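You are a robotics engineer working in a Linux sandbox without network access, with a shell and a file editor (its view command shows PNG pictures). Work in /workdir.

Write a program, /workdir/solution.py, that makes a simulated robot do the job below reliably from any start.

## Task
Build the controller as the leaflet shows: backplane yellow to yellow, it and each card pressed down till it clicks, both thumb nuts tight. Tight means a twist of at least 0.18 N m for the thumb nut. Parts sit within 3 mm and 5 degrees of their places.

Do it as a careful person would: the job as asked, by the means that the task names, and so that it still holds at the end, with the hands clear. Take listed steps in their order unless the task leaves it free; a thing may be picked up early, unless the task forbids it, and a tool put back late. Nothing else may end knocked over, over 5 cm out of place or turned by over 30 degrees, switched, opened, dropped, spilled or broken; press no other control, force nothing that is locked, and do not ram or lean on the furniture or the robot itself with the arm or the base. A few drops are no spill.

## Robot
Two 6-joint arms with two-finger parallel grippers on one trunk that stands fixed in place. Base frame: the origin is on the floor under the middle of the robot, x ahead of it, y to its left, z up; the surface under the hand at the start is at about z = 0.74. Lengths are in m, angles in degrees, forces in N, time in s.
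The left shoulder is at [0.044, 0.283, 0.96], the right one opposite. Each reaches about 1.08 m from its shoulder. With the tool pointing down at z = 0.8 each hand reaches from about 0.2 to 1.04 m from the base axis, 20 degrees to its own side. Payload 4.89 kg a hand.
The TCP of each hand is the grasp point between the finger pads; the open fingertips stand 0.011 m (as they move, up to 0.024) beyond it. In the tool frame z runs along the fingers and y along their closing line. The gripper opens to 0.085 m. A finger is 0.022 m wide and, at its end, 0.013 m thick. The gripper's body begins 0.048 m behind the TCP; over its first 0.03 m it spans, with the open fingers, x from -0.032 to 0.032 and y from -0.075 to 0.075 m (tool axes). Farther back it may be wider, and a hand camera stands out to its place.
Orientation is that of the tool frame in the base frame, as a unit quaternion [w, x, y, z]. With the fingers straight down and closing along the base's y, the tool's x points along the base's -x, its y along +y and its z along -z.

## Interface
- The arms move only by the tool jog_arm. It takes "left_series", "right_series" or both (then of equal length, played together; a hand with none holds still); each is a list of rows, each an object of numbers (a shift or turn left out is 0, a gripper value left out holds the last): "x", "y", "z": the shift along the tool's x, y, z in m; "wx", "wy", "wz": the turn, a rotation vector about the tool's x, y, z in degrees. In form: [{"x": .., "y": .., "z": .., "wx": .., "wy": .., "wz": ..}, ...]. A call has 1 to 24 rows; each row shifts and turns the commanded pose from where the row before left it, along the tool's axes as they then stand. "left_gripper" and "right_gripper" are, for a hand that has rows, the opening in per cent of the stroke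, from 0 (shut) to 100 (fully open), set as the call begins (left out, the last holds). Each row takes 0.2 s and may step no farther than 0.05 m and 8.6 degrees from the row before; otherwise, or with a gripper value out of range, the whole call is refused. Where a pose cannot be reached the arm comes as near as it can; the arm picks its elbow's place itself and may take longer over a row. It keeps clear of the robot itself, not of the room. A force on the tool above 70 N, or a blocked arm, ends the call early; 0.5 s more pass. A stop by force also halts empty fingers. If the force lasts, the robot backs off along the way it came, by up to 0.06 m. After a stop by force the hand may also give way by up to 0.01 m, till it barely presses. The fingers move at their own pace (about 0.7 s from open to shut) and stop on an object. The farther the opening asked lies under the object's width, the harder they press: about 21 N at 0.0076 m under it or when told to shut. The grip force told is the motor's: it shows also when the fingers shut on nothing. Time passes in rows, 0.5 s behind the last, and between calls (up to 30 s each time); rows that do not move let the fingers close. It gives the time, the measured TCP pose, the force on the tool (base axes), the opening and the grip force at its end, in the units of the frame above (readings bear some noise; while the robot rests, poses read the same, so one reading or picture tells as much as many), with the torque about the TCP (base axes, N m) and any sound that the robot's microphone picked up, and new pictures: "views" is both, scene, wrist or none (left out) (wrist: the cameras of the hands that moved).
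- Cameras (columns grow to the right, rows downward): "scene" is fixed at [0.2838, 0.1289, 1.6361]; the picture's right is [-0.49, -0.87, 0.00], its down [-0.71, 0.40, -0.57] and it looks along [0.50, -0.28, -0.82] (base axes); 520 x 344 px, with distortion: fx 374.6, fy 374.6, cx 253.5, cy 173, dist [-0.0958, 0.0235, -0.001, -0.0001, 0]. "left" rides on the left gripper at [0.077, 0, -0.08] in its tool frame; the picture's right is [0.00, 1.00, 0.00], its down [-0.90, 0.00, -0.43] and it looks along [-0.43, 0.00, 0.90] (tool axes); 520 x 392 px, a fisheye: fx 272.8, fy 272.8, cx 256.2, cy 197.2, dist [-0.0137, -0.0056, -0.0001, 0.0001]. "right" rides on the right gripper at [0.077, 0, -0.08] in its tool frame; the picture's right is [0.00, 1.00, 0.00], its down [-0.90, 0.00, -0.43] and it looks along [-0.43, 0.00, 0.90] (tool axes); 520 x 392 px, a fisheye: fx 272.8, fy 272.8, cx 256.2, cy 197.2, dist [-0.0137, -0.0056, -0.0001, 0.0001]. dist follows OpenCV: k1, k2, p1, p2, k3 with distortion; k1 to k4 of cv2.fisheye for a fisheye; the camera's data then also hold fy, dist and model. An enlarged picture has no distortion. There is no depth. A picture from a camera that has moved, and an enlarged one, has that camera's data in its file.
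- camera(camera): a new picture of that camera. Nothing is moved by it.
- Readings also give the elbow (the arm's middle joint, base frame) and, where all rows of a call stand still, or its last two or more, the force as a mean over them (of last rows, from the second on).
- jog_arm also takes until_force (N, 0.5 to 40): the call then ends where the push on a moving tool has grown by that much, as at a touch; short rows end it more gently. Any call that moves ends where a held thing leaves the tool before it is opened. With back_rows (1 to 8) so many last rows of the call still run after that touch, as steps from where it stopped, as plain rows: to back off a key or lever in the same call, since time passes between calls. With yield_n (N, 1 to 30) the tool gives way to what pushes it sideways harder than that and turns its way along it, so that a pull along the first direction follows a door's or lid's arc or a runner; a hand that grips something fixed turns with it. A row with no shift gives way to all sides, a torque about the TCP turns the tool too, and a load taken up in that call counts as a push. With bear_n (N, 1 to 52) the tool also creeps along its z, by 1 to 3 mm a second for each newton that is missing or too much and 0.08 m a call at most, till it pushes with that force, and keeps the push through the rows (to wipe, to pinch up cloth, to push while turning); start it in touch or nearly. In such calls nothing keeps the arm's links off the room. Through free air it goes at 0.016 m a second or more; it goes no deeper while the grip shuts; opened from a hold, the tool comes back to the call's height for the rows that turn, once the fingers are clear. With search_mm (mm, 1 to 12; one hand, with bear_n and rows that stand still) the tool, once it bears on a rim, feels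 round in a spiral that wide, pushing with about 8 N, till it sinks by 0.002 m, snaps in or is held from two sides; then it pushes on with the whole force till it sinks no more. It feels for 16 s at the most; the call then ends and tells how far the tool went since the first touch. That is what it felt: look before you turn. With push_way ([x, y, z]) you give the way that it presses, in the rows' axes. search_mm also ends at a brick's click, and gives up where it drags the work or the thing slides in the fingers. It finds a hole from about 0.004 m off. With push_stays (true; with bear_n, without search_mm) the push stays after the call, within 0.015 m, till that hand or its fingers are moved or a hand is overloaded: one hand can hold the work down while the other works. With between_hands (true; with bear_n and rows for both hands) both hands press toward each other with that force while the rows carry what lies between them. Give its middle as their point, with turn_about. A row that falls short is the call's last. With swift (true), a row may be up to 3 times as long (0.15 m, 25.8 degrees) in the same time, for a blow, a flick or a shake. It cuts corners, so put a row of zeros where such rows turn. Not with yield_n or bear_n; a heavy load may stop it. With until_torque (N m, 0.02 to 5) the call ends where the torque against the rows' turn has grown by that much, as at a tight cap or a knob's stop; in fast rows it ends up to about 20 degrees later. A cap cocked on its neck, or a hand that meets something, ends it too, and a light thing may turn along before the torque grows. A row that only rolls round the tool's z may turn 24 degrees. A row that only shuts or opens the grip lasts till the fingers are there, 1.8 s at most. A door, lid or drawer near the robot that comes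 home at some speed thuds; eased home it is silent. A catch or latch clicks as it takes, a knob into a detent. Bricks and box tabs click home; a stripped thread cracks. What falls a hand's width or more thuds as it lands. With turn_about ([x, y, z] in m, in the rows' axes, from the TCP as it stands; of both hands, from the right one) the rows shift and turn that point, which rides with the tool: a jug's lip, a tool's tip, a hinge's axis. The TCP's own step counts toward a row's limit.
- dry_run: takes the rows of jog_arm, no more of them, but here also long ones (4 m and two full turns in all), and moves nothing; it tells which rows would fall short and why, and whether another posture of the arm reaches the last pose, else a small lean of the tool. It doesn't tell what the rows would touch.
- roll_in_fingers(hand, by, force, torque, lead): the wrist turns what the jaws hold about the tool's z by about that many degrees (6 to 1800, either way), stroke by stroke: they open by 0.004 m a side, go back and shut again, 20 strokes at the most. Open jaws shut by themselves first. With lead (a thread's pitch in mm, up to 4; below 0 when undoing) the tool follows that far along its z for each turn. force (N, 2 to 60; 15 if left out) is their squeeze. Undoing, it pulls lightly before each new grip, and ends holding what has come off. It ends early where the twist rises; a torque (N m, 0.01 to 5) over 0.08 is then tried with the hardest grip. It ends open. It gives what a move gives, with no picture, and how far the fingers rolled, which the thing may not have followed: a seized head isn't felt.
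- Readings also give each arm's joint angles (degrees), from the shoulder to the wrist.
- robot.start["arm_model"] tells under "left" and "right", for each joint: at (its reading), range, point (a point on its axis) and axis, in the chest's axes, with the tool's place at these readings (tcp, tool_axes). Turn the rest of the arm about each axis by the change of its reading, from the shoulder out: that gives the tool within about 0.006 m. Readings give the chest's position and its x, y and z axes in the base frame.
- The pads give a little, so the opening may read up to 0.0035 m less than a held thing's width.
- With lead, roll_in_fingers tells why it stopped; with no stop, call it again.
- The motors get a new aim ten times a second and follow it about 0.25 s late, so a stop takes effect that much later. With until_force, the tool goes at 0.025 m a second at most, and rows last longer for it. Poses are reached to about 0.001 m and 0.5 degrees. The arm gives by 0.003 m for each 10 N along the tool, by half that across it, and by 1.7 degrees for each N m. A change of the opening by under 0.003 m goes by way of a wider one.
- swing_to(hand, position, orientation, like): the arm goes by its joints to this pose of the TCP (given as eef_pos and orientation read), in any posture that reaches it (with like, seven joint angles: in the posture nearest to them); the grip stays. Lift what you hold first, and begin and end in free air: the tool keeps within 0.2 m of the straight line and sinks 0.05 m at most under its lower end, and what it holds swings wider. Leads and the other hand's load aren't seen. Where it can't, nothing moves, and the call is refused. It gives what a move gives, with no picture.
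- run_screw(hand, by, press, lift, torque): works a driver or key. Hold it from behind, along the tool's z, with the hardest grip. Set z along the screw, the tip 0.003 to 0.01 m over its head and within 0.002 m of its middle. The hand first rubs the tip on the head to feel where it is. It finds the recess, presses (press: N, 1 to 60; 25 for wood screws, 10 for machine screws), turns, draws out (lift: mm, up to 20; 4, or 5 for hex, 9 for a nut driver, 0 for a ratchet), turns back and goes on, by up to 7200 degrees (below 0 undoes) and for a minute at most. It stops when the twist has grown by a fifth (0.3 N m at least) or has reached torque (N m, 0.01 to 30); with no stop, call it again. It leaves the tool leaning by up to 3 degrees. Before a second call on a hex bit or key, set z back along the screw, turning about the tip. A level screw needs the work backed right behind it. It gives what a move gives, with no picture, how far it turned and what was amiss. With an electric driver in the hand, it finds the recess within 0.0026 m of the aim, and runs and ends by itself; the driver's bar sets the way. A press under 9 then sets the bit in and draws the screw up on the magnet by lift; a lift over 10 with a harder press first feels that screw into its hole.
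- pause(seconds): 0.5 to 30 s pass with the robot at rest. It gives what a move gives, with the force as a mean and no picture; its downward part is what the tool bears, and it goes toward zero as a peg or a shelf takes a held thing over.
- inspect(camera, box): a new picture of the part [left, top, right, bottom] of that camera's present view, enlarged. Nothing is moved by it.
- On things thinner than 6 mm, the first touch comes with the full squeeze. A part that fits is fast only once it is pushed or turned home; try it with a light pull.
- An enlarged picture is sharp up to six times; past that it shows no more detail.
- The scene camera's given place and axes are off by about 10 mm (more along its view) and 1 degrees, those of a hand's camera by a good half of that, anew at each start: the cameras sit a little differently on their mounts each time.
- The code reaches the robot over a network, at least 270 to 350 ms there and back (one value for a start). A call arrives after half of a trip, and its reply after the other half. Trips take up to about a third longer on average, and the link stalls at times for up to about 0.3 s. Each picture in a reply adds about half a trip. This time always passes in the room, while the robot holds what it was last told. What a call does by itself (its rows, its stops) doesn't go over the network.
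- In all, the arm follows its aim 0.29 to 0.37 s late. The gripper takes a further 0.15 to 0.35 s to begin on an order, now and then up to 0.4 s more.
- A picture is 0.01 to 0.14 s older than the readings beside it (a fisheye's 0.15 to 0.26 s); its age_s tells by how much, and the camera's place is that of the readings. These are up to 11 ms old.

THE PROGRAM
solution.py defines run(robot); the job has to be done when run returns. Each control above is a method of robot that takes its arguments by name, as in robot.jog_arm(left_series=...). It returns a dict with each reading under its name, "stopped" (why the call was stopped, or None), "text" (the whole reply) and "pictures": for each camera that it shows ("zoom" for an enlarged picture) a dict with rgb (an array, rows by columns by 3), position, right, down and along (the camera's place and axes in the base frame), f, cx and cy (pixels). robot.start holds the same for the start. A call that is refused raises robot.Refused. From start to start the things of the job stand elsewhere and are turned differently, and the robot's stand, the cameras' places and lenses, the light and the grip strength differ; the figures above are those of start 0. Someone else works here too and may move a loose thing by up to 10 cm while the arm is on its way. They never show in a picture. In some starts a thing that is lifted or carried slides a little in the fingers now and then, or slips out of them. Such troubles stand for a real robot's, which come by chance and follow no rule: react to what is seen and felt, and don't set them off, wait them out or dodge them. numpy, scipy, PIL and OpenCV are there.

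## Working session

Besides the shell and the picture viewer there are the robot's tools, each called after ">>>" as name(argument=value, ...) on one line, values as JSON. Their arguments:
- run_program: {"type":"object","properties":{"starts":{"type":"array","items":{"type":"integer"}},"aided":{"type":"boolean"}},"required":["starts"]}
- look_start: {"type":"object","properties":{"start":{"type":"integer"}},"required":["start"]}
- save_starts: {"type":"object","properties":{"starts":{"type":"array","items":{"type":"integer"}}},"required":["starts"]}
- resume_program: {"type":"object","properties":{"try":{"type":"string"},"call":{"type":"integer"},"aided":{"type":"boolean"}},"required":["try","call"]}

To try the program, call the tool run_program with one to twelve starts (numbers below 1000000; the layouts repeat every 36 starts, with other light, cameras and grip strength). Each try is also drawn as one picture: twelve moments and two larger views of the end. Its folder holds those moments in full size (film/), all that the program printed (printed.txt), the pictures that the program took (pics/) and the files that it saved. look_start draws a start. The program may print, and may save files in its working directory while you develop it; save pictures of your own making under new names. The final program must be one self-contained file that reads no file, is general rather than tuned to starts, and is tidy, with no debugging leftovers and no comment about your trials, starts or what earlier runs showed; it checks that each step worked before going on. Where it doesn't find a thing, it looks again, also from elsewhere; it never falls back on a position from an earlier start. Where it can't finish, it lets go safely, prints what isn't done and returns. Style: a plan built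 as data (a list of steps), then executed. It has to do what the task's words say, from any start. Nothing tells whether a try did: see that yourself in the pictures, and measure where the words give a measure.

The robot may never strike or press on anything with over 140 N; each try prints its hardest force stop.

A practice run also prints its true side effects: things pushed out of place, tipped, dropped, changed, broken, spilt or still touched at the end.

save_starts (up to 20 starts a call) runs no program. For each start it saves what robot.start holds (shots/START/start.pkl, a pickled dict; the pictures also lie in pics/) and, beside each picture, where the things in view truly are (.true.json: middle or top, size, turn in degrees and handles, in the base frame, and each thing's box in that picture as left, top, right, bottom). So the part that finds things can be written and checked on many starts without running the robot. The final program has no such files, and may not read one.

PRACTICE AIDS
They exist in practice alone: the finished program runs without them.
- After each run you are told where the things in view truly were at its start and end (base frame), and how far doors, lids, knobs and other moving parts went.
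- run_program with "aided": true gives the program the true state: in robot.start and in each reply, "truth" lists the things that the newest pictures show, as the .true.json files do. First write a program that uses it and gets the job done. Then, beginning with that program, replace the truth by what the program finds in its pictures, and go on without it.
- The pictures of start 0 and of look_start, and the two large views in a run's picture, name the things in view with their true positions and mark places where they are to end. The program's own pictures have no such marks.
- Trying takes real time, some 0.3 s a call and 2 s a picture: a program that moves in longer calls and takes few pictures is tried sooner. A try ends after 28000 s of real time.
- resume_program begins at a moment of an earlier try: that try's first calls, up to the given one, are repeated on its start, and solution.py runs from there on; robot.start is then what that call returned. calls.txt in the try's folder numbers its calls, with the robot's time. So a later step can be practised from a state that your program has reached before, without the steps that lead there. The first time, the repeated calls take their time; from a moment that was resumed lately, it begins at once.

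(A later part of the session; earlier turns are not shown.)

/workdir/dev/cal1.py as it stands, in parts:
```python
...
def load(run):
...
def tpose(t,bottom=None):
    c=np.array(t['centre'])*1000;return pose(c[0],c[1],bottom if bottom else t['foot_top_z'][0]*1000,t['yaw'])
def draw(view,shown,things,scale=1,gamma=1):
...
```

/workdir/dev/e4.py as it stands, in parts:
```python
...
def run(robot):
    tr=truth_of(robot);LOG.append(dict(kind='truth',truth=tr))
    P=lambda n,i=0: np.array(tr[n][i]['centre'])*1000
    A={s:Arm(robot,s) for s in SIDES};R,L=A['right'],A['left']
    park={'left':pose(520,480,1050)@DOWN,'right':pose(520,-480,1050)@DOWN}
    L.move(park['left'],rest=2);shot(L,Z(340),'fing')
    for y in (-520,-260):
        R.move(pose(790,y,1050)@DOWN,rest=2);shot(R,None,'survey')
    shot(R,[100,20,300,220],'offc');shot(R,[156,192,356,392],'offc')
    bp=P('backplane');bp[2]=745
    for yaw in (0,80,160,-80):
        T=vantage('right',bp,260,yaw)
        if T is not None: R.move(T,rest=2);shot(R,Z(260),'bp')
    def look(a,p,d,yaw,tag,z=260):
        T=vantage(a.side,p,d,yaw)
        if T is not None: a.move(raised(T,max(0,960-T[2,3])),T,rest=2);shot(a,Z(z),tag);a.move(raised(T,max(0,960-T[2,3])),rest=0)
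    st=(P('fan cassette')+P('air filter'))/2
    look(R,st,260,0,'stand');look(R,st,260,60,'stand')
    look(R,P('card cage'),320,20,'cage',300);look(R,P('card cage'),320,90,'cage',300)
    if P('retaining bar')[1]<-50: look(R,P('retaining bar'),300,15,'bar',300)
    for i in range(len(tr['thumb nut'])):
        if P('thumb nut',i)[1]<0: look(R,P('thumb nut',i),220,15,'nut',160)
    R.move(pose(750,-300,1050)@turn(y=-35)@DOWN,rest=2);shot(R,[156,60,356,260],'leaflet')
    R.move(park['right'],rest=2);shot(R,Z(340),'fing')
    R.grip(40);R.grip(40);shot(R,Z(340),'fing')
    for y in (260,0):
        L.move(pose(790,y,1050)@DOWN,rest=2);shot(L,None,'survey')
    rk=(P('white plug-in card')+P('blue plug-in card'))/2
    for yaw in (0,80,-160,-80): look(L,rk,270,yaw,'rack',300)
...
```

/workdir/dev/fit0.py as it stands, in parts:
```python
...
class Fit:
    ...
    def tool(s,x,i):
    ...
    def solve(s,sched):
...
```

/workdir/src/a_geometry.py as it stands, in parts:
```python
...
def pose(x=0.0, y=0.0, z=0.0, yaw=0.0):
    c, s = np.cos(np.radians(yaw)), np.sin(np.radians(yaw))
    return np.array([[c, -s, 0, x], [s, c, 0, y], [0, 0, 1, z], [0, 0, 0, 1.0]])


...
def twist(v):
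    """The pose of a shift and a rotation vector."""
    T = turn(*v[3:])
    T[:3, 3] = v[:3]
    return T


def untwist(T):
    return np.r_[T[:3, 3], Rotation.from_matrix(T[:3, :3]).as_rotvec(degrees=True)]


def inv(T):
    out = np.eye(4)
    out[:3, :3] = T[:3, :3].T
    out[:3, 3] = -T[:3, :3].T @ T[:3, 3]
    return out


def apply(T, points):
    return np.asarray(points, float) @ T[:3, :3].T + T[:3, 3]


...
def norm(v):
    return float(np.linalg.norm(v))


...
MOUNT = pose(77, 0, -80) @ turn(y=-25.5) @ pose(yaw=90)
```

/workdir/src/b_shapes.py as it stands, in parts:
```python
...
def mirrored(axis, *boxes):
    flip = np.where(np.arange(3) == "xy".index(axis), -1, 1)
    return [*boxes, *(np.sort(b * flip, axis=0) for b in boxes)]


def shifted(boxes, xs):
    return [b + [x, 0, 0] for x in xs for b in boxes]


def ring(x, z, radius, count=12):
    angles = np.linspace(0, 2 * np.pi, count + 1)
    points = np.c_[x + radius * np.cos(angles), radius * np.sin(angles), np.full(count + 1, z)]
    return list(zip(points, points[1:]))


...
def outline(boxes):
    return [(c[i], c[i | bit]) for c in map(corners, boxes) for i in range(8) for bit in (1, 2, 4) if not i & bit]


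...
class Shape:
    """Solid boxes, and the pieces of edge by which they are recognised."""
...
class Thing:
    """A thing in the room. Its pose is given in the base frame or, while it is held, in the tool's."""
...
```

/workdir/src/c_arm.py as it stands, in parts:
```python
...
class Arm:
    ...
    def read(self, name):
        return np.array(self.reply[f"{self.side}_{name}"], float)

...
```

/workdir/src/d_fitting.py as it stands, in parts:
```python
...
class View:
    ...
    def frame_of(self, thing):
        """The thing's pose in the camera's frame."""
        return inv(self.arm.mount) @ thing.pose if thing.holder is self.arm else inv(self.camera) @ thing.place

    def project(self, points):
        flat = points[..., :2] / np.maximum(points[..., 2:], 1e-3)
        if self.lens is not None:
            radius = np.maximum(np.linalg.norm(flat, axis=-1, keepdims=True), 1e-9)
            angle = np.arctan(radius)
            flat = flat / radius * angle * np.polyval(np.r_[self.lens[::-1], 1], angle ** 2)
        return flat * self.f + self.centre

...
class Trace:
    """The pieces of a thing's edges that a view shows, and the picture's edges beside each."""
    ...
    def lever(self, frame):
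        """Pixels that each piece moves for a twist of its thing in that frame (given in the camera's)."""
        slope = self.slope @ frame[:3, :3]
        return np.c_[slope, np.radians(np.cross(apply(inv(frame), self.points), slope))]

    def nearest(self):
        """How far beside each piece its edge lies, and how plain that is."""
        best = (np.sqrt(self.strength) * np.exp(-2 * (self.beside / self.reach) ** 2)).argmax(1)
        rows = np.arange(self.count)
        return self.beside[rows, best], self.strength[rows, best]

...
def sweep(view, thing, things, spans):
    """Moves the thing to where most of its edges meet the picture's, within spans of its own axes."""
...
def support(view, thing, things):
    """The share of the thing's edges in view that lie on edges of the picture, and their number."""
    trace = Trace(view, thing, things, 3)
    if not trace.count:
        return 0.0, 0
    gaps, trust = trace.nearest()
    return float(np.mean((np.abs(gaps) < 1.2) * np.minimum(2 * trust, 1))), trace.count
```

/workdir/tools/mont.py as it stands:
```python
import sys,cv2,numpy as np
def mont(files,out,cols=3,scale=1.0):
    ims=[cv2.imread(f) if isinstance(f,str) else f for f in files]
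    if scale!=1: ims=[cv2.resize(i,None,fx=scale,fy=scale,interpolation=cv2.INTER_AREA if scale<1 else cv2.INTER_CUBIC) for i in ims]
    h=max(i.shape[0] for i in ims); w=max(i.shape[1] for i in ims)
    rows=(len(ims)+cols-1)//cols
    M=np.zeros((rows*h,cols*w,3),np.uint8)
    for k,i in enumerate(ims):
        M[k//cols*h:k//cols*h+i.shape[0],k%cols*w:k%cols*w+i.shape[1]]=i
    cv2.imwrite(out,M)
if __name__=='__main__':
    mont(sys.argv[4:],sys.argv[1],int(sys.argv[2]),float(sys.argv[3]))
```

View /workdir/v/a.png

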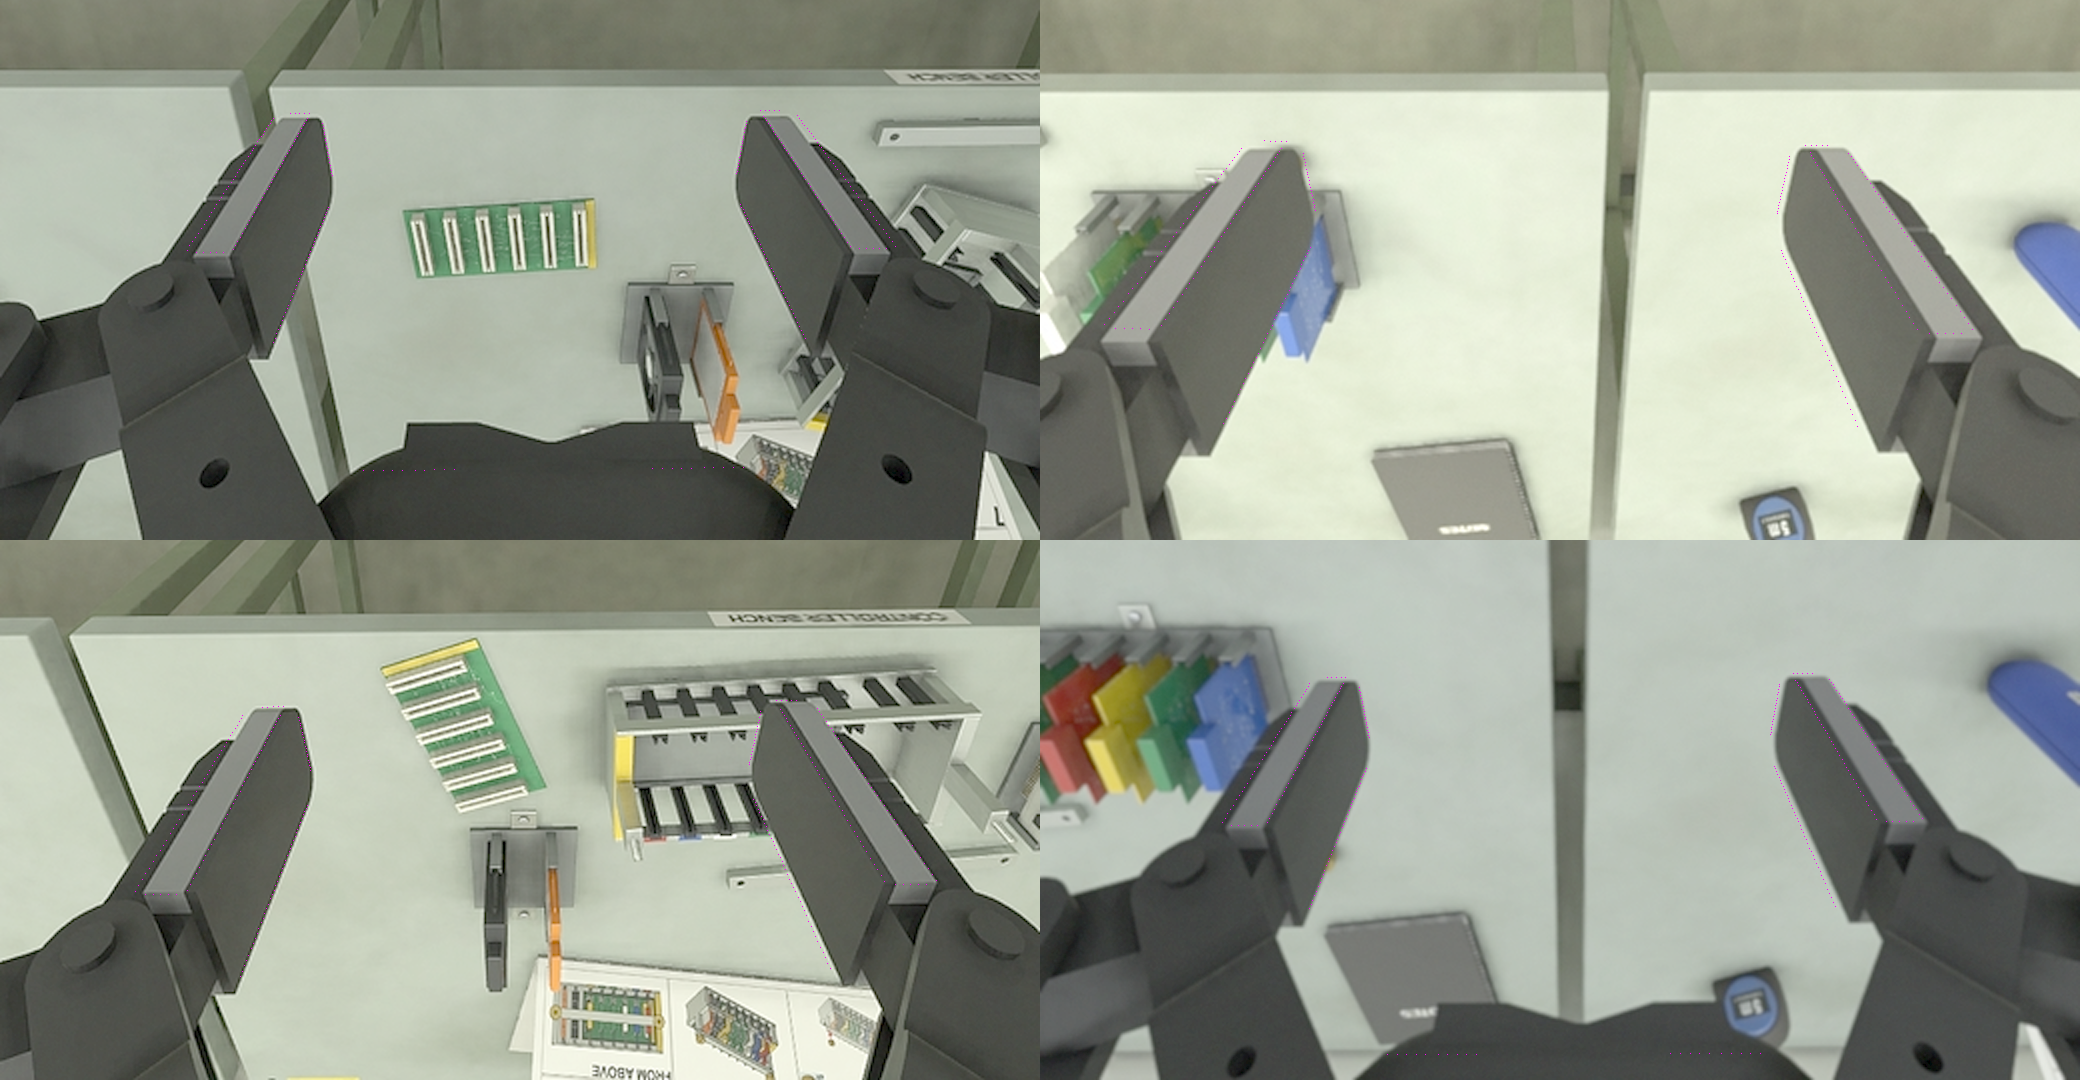

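```bash
cd /workdir && cat > dev/joint.py <<'EOF'
exec(open('/workdir/dev/cal1.py').read())
import scipy.sparse as sp
SL=[-98,-70,-42,-14,14,42]
def fingers(d):
    L=[]
    for s,k in((1,'p'),(-1,'m')):
        i,t=d['yi']+s*d['ay'],d['tip']+s*d['az'];ax=s*d['ax'];tl=d['tl']+s*d['atl']
        P=lambda x,y,z:(x+ax,s*(i+y+tl*(z+8)/37),z+s*d['az'])
        t=d['tip']
        L+=[(P(d['xn'],d['y1'],d['zb']),P(d['xn'],d['y1'],t-4)),(P(d['xn'],d['y0'],d['zb']),P(d['xn'],d['y0'],t-4)),
            (P(-d['xf'],0,d['zb']+2),P(-d['xf'],0,t-4)),(P(-7,0,t),P(7,0,t)),(P(d['xt'],1.5,t-.5),P(d['xt'],6.5,t-.5)),
            (P(d['xn'],1.8,d['zb']),P(d['xn'],7,d['zb'])),
            ((d['xp'],s*10,d['zp']),(d['xp'],s*19,d['zp']))]
    return Shape([box(.1,.1,(-200,-199))],L,4)
def cage(d):
    g=mirrored('y',box(d['gx'],(d['g0'],d['g1']),(8,d['gz'])))
    B=[box(d['cx'],d['cy'],(d['f0'],d['f1']))]+mirrored('x',box((d['w0'],d['cx']),d['wy'],(8,d['wz'])),box((d['w0'],d['cx']),d['py'],(58,d['pz'])))+mirrored('y',box(d['cx'],(d['wy'],d['cy']),(d['r0'],d['wz'])))+shifted(g,SL+[d['s7'],d['s8']])
    B+=[box((d['t0']-d['tw'],d['t0']),d['ty']+d['tw'],(8,d['tz'])),box((d['t1'],d['t1']+d['tw']),d['ty']+d['tw'],(8,d['tz']))]+mirrored('y',box((d['t0'],d['t1']),(d['ty'],d['ty']+d['tw']),(8,d['tz'])))
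    return Shape(B)
def bp(d): return Shape([box(d['bx'],d['by'],(0,1.6))]+shifted([box(d['kx'],(d['k0'],d['k1']),(1.6,d['kz']))],range(-70,71,28)))
def card(d): return Shape([box(d['dx'],d['dy'],(8.5,d['dz'])),box(d['hx'],d['hy'],(d['h0'],d['h1']))])
def rack(d): return Shape([box(d['rx'],d['ry'],(0,d['rz']))]+mirrored('y',box(d['tabx'],(d['ry'],d['taby']),(0,d['tabz'])))+shifted(mirrored('y',box(d['rgx'],(d['rg0'],d['rg1']),(5,d['rgz']))),np.arange(-85,86,34)))
def stand(d): return Shape([box(d['sx'],d['sy'],(0,d['rz']))]+mirrored('y',box(d['tabx'],(d['sy'],d['taby']),(0,d['tabz'])))+shifted(mirrored('y',box(d['rgx'],(d['rg0'],d['rg1']),(5,d['rgz']))),[-25,25]))
def fan(d): return Shape([box(d['fx'],d['fy'],(0,d['fz'])),box(d['fhx'],d['fhy'],(d['fz'],d['fhz']))]+mirrored('y',box(.8,(44,50),(2,d['frz']))))
def filt(d): return Shape([box(d['ix'],d['fy'],(0,d['fz'])),box(d['ihx'],d['fhy'],(d['fz'],d['fhz']))]+mirrored('y',box(.8,(44,50),(2,d['frz']))))
def bar(d): B=[box(d['ax_'],d['ay_'],(0,d['az_']))];return Shape(B,outline(B)+ring(d['hole'],d['az_'],d['hr'],8)+ring(-d['hole'],d['az_'],d['hr'],8))
def nut(d): return Shape([box(12.4,5,(0,14)),box(5,12.4,(0,14)),box(9.4,9.4,(0,14))],ring(0,d['nz'],d['nr'],16)+ring(0,d['nz0'],d['nr0'],16)+ring(0,d['nz'],d['nh'],8))
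D=dict(yi=42.7,tip=10.7,y0=1.2,y1=7.5,zb=-26.8,xn=11,xf=11,xt=9.5,xp=12,zp=-51.2,ax=0,ay=0,az=0,tl=0,atl=0,
 gx=4.8,g0=46.2,g1=54.1,gz=60,cx=130,cy=58,f0=2,f1=8,w0=118.5,wy=54.4,wz=58,py=11,pz=102,r0=46,s7=78,s8=104,t0=-113,t1=56.5,tw=3.4,ty=41.5,tz=13,
 bx=84,by=41,kx=5.2,k0=-38.2,k1=26.4,kz=11.6,dx=.8,dy=50,dz=73,hx=6,hy=24,h0=70,h1=87,rx=102,ry=56,rz=5,tabx=11,taby=78,tabz=2,rgx=4.8,rg0=46.2,rg1=54,rgz=40,sx=45,sy=56,
 fx=9,fy=44,fz=80,fhx=6,fhy=24,fhz=94,frz=70,ix=4,ihx=4,ax_=135,ay_=9,az_=10,hole=124,hr=4,nz=14,nr=13.5,nz0=0.5,nr0=13.5,nh=3.3)
SIG={k:2. for k in D};SIG.update(cx=.05,cy=.1,bx=.1,by=.1,ax_=.05,dy=.1,h1=.3,fhz=.3,az_=.3,nz=.3,xn=.2,xf=.2,ax=.001,ay=.001,az=.001,atl=.001,tip=.7,sx=5)
old_hand=hand_in_view
class Cam(View): pass
def setup(runs):
    S=[]
    for run in runs:
        tr,arms,V=load(run);T=[]
        def add(f,p,dt): t=Thing(f.__name__,f(D),p);t.f=f;t.doubt=np.array(dt,float);t.moved=np.zeros(6);T.append(t)
        flat=(.6,.6,.02,.01,.01,.4)
        add(cage,tpose(tr['card cage'][0]),flat);add(bp,tpose(tr['backplane'][0]),flat);add(bar,tpose(tr['retaining bar'][0]),flat)
        for t in tr['thumb nut']: add(nut,tpose(t),(.6,.6,.02,.01,.01,.01))
        cs=[t for n in tr if 'plug' in n for t in tr[n]]
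        for t in cs: add(card,tpose(t,745),(2,.6,.02,.1,1,.5))
        c=np.mean([t['centre'] for t in cs],0)*1000;add(rack,pose(c[0],round(c[1]),740,-90),flat)
        add(fan,tpose(tr['fan cassette'][0],745),(.6,.6,.02,.1,1,.5));add(filt,tpose(tr['air filter'][0],745),(.6,.6,.02,.1,1,.5))
        c=np.mean([tr[n][0]['centre'] for n in('fan cassette','air filter')],0)*1000;add(stand,pose(c[0],c[1],740,-90),flat)
        for v in V: v.moved=np.zeros(6)
        for a in arms.values():
            a.F=Thing('fingers',fingers(D),np.eye(4),a);a.F.f=fingers
        S.append(dict(run=run,arms=arms,V=[v for v in V if v.tag not in('offc','leaflet') and v.opening>80],T=T,tr=tr))
    return S
def nohand(on):
    global hand_in_view
    hand_in_view=(lambda o:np.array([box(.1,.1,(-200,-199))])) if on else old_hand
def init(S):
    for s in S:
        for a in s['arms'].values():
            v=[v for v in s['V'] if v.arm is a and v.tag=='fing'][0];nohand(1)
            best=None
            for dz in range(-16,17,4):
                a.mount=MOUNT@pose(z=dz);a.F.pose=np.eye(4);sweep(v,a.F,[],(9,9,0,0,0,0));a.mount=inv(a.F.pose)@a.mount;a.F.pose=np.eye(4)
                fit([v],{a.F:np.zeros(6)},[],(8,6,4,3,2),mount_doubt=(3,3,3,.4,.4,.4));sc=support(v,a.F,[])[0]
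                if best is None or sc>best[0]:best=(sc,a.mount)
            a.mount=best[1];nohand(0);print(s['run'],a.side,round(best[0],2),untwist(inv(MOUNT)@a.mount))
def joint(S,reaches,free=True,tags=None):
    D0=dict(D);names=list(D)
    for reach in reaches:
        idx={};n=len(names)
        def at(o):
            nonlocal n
            if id(o) not in idx: idx[id(o)]=(n,o);n+=6
            return idx[id(o)][0]
        dP={}
        for f in {t.f for s in S for t in s['T']}|{fingers}:
            base=f(D);dP[f]=(base,[])
            for j,k in enumerate(names):
                p=f({**D,k:D[k]+1e-4}).pieces
                if p.shape!=base.pieces.shape: p=2*base.pieces-f({**D,k:D[k]-1e-4}).pieces
                g=(p-base.pieces).mean(1)/1e-4
                if abs(g).max()>1e-3:dP[f][1].append((j,g))
        rows=[];G=[];W=[];TR=[];r0=0
        for s in S:
            for t in s['T']+[a.F for a in s['arms'].values()]: t.shape=dP[t.f][0]
            for v in s['V']:
                for t in s['T']+[v.arm.F]:
                    isF=t is v.arm.F
                    if isF!=(v.tag=='fing'):continue
                    if not isF and v.lens is None and norm(v.frame_of(t)[:3,3])>420:continue
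                    nohand(isF);tr=Trace(v,t,[] if isF else s['T'],reach);nohand(0)
                    if tr.count<6:continue
                    cols=[at(v.arm)+np.arange(6)];B=[-tr.lever(np.eye(4))]
                    if not isF:
                        cols+=[at(t)+np.arange(6),at(v)+np.arange(6)];B+=[tr.lever(tr.frame),-tr.lever(inv(v.arm.mount))]
                    mid=apply(tr.frame,t.shape.pieces.mean(1));k=np.argmin(((tr.points[:,None]-mid)**2).sum(2),1)
                    for j,g in dP[t.f][1]: cols.append([j]);B.append(((tr.slope@tr.frame[:3,:3])*g[k]).sum(1)[:,None])
                    cols=np.concatenate(cols);B=np.concatenate(B,1)
                    rows.append((np.repeat(np.arange(tr.count)+r0,len(cols)),np.tile(cols,tr.count),B.ravel()));r0+=tr.count
                    g,w=tr.nearest();G.append(g);W.append(w*(3 if isF else 1));TR.append(tr)
        r,c,x=map(np.concatenate,zip(*rows));J=sp.csr_matrix((x,(r,c)),shape=(r0,n));G=np.concatenate(G);W=np.concatenate(W)
        sig=np.zeros(n);mv=np.zeros(n);sig[:len(names)]=[SIG[k] if free else 1e-3 for k in names];mv[:len(names)]=[D[k]-D0[k] for k in names]
        for i,o in idx.values():
            if isinstance(o,FakeArm): sig[i:i+6]=(8,8,8,1,1,1)
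            else: sig[i:i+6]=o.doubt if isinstance(o,Thing) else VIEW_DOUBT;mv[i:i+6]=o.moved
        st=np.zeros(n)
        for it in range(5):
            w=W/(1+((G-J@st)/(.22*reach))**2);H=(J.T@sp.diags(w)@J).toarray()+np.diag(sig**-2.)
            st=np.linalg.solve(H,J.T@(w*G)-mv/sig**2)
        for j,k in enumerate(names):D[k]+=st[j]
        for i,o in idx.values():
            X=twist(st[i:i+6])
            if isinstance(o,FakeArm):o.mount=o.mount@X
            elif isinstance(o,Thing):o.pose=o.pose@X;o.moved+=st[i:i+6]
            else:o.tool=o.tool@X;o.moved+=st[i:i+6]
        print('reach',reach,'n',r0,'med',np.median(abs(G)[W>0]).round(2),flush=True)
    return TR
EOF
cat > /tmp/t3.py <<'EOF'
exec(open('/workdir/dev/joint.py').read())
S=setup([f'020_start{s}' for s in (2,5,7,12)]);init(S)
joint(S,(8,6,4),free=False);TR=joint(S,(5,4,3,3,2,2))
print({k:round(float(v),1) for k,v in D.items()})
for s in S:
    for a in s['arms'].values():
        v=[v for v in s['V'] if v.arm is a and v.tag=='fing'][0];m=a.mount.copy();nohand(1);sc=support(v,a.F,[])[0]
        fit([v],{a.F:np.zeros(6)},[],(4,3,2,2),mount_doubt=(3,3,3,1,1,1));nohand(0)
        print(s['run'],a.side,untwist(inv(MOUNT)@m),round(sc,2),'fingers only',untwist(a.mount@inv(m)));a.mount=m
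print('view noise',np.std([v.moved for s in S for v in s['V'] if v.tag!='fing'],0))
pickle.dump((D,{(s['run'],k):a.mount for s in S for k,a in s['arms'].items()},{s['run']:[(t.name,t.pose) for t in s['T']] for s in S}),open('/workdir/dev/joint.pkl','wb'))
s=S[3];mont([draw(v,s['T'],s['T'],1.2) for v in s['V'] if v.tag in('stand','rack','nut','bar')][:9],'/workdir/v/a.png',3)
EOF
time python3 /tmp/t3.py
```

```text
020_start2 right 0.8 [-2.94  3.56 -6.66 -0.07  0.13  0.19]
020_start2 left 0.76 [ 1.96  1.1  10.82 -0.08  0.2   0.11]
020_start5 right 0.79 [  2.36   5.85 -10.98  -0.21  -0.13  -0.11]
020_start5 left 0.7 [-2.14 -0.05 -6.37  0.17  0.02  0.23]
020_start7 right 0.81 [-0.39  3.36  9.58 -0.1   0.04  0.17]
020_start7 left 0.77 [ 0.58  1.2   6.86 -0.07 -0.05  0.01]
020_start12 right 0.86 [-2.41 -3.58  3.66 -0.09  0.21  0.44]
020_start12 left 0.73 [-4.33  4.71  4.76  0.11 -0.19 -0.51]
reach 8 n 51966 med 1.02
reach 6 n 51726 med 0.58
reach 4 n 51713 med 0.44
reach 5 n 51682 med 0.41
reach 4 n 51685 med 0.34
reach 3 n 51625 med 0.32
reach 3 n 51460 med 0.31
reach 2 n 51483 med 0.31
reach 2 n 51480 med 0.29
{'yi': 42.7, 'tip': 11.1, 'y0': 1.4, 'y1': 6.5, 'zb': -26.4, 'xn': 11.0, 'xf': 11.0, 'xt': 8.7, 'xp': 15.0, 'zp': -52.1, 'ax': 0.0, 'ay': 0.0, 'az': 0.0, 'tl': -0.0, 'atl': -0.0, 'gx': 4.6, 'g0': 46.4, 'g1': 53.8, 'gz': 58.1, 'cx': 130.0, 'cy': 57.9, 'f0': 6.2, 'f1': 6.2, 'w0': 118.3, 'wy': 54.0, 'wz': 56.8, 'py': 10.6, 'pz': 101.2, 'r0': 45.3, 's7': 78.1, 's8': 104.1, 't0': -112.9, 't1': 56.0, 'tw': 3.9, 'ty': 41.1, 'tz': 11.9, 'bx': 83.7, 'by': 41.1, 'kx': 5.3, 'k0': -38.4, 'k1': 26.4, 'kz': 11.2, 'dx': 0.9, 'dy': 49.8, 'dz': 72.9, 'hx': 5.8, 'hy': 23.6, 'h0': 69.7, 'h1': 86.6, 'rx': 102.0, 'ry': 56.1, 'rz': 4.1, 'tabx': 11.4, 'taby': 77.3, 'tabz': 1.9, 'rgx': 4.8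, 'rg0': 45.9, 'rg1': 53.8, 'rgz': 39.0, 'sx': 50.1, 'sy': 56.2, 'fx': 8.8, 'fy': 43.8, 'fz': 79.1, 'fhx': 5.9, 'fhy': 23.5, 'fhz': 93.4, 'frz': 69.5, 'ix': 3.9, 'ihx': 3.8, 'ax_': 135.0, 'ay_': 8.9, 'az_': 9.6, 'hole': 123.9, 'hr': 3.9, 'nz': 13.6, 'nr': 13.2, 'nz0': -0.5, 'nr0': 12.8, 'nh': 3.3}
020_start2 right [-3.22  3.9  -6.47  0.23  0.26  0.17] 0.94 fingers only [ 0.   -0.01 -0.06 -0.01 -0.07 -0.02]
020_start2 left [ 1.53  0.87 11.07 -0.11  0.4   0.02] 1.0 fingers only [-0.   -0.01  0.03 -0.02  0.07 -0.02]
020_start5 right [  2.92   5.07 -11.09  -0.71  -0.35   0.  ] 0.97 fingers only [ 0.01 -0.04  0.18  0.    0.2  -0.08]
020_start5 left [-1.46 -0.32 -5.95  0.19 -0.18  0.51] 0.97 fingers only [ 0.   -0.    0.14 -0.05  0.23  0.  ]
020_start7 right [ 0.11  2.4  10.25 -0.63 -0.14  0.35] 1.0 fingers only [ 0.02 -0.01 -0.1  -0.06  0.01 -0.03]
020_start7 left [ 0.92  0.77  7.3  -0.22 -0.18  0.08] 0.98 fingers only [-0.01 -0.05 -0.11 -0.08 -0.07 -0.14]
020_start12 right [-2.54 -4.44  4.15 -0.47  0.36  0.58] 0.99 fingers only [-0.04  0.02 -0.02  0.04 -0.07  0.06]
020_start12 left [-5.02  5.09  5.    0.52  0.05 -0.79] 0.95 fingers only [-0.05 -0.03 -0.05 -0.03 -0.14 -0.06]
view noise [0.44 0.5  0.52 0.07 0.09 0.05]
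real	2m5.901s
user	1m37.252s
sys	0m27.117s
```

View /workdir/v/a.png

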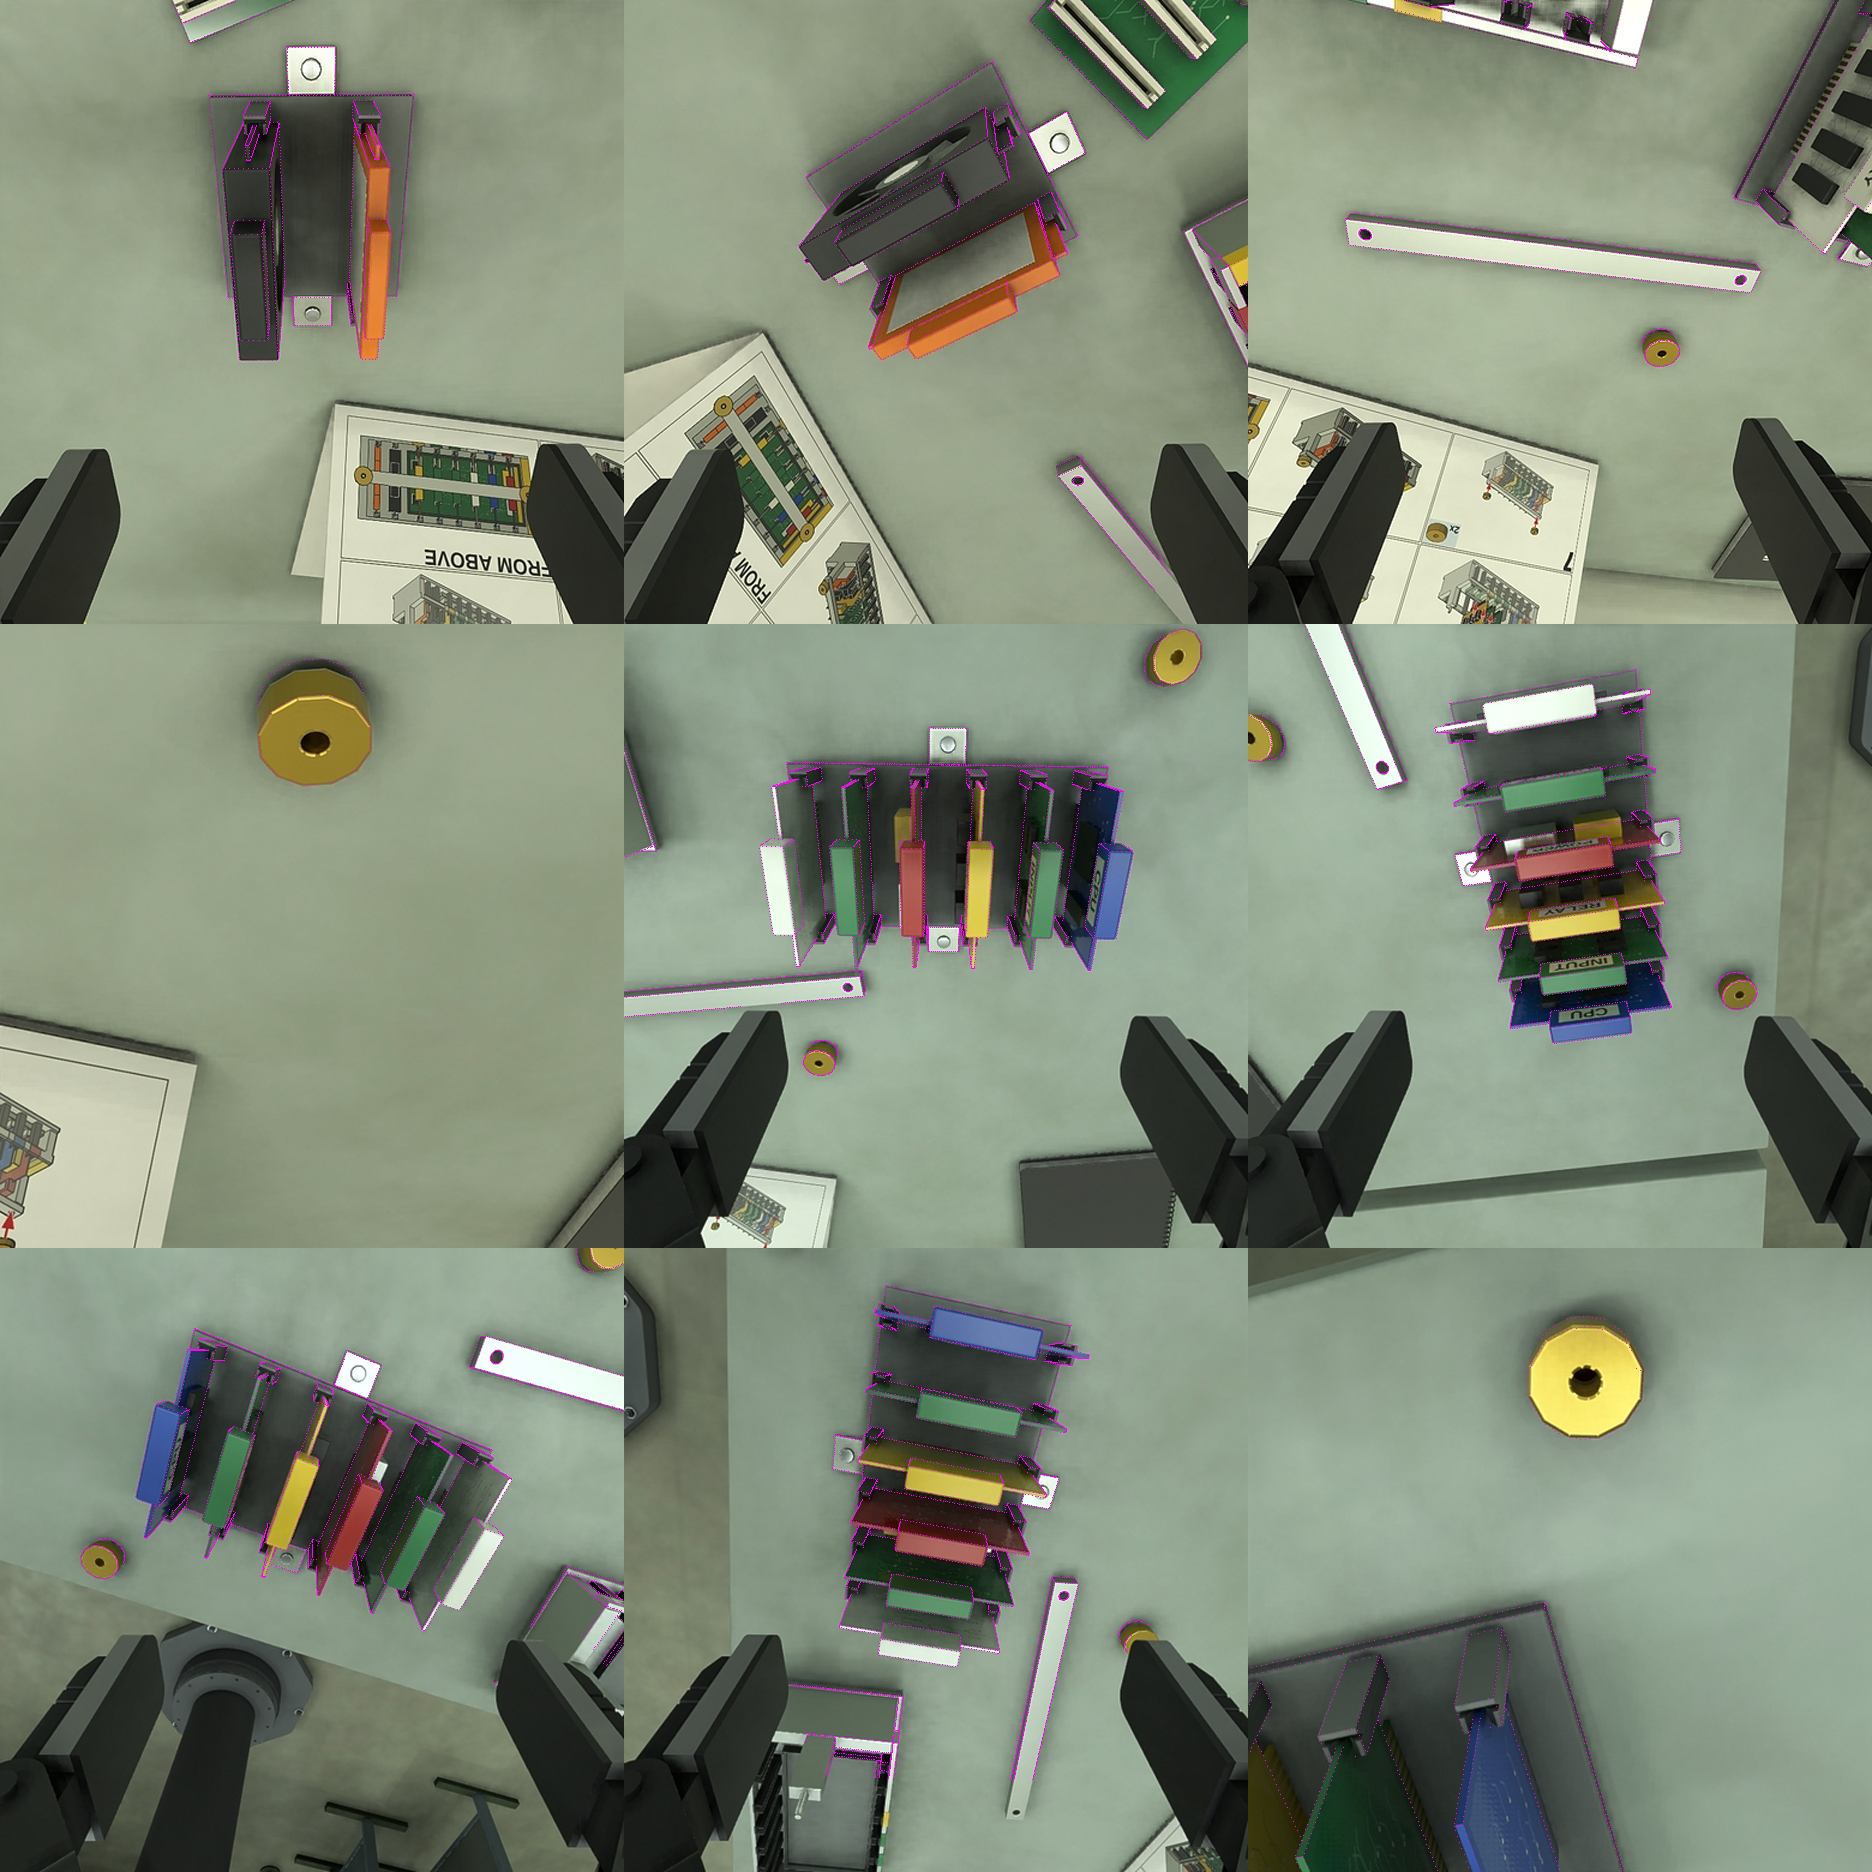

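```bash
cd /workdir && cat > /tmp/t4.py <<'EOF'
exec(open('/workdir/dev/joint.py').read())
Dn,M,P=pickle.load(open('/workdir/dev/joint.pkl','rb'));D.update(Dn)
S=setup(['020_start12']);s=S[0]
for k,a in s['arms'].items():a.mount=M[(s['run'],k)]
for t,(n,p) in zip(s['T'],P[s['run']]):t.pose=p
ims=[]
for v in [v for v in s['V'] if v.tag in('cage',)][:2]+[v for v in s['V'] if v.tag=='bp'][1:3]:
    fit([v],{s['T'][0]:(1,1,.5,.1,.1,.3)},s['T'],(3,2,2))
    c=v.project(apply(v.frame_of(s['T'][0]),[0,0,40]));c=np.clip(c,170,350).astype(int)*3
    ims.append(draw(v,s['T'][:1],s['T'],3,.8)[c[1]-480:c[1]+480,c[0]-480:c[0]+480])
mont(ims[:2],'/workdir/v/a.png',2)
EOF
python3 /tmp/t4.py
```

```text
(no output)
```

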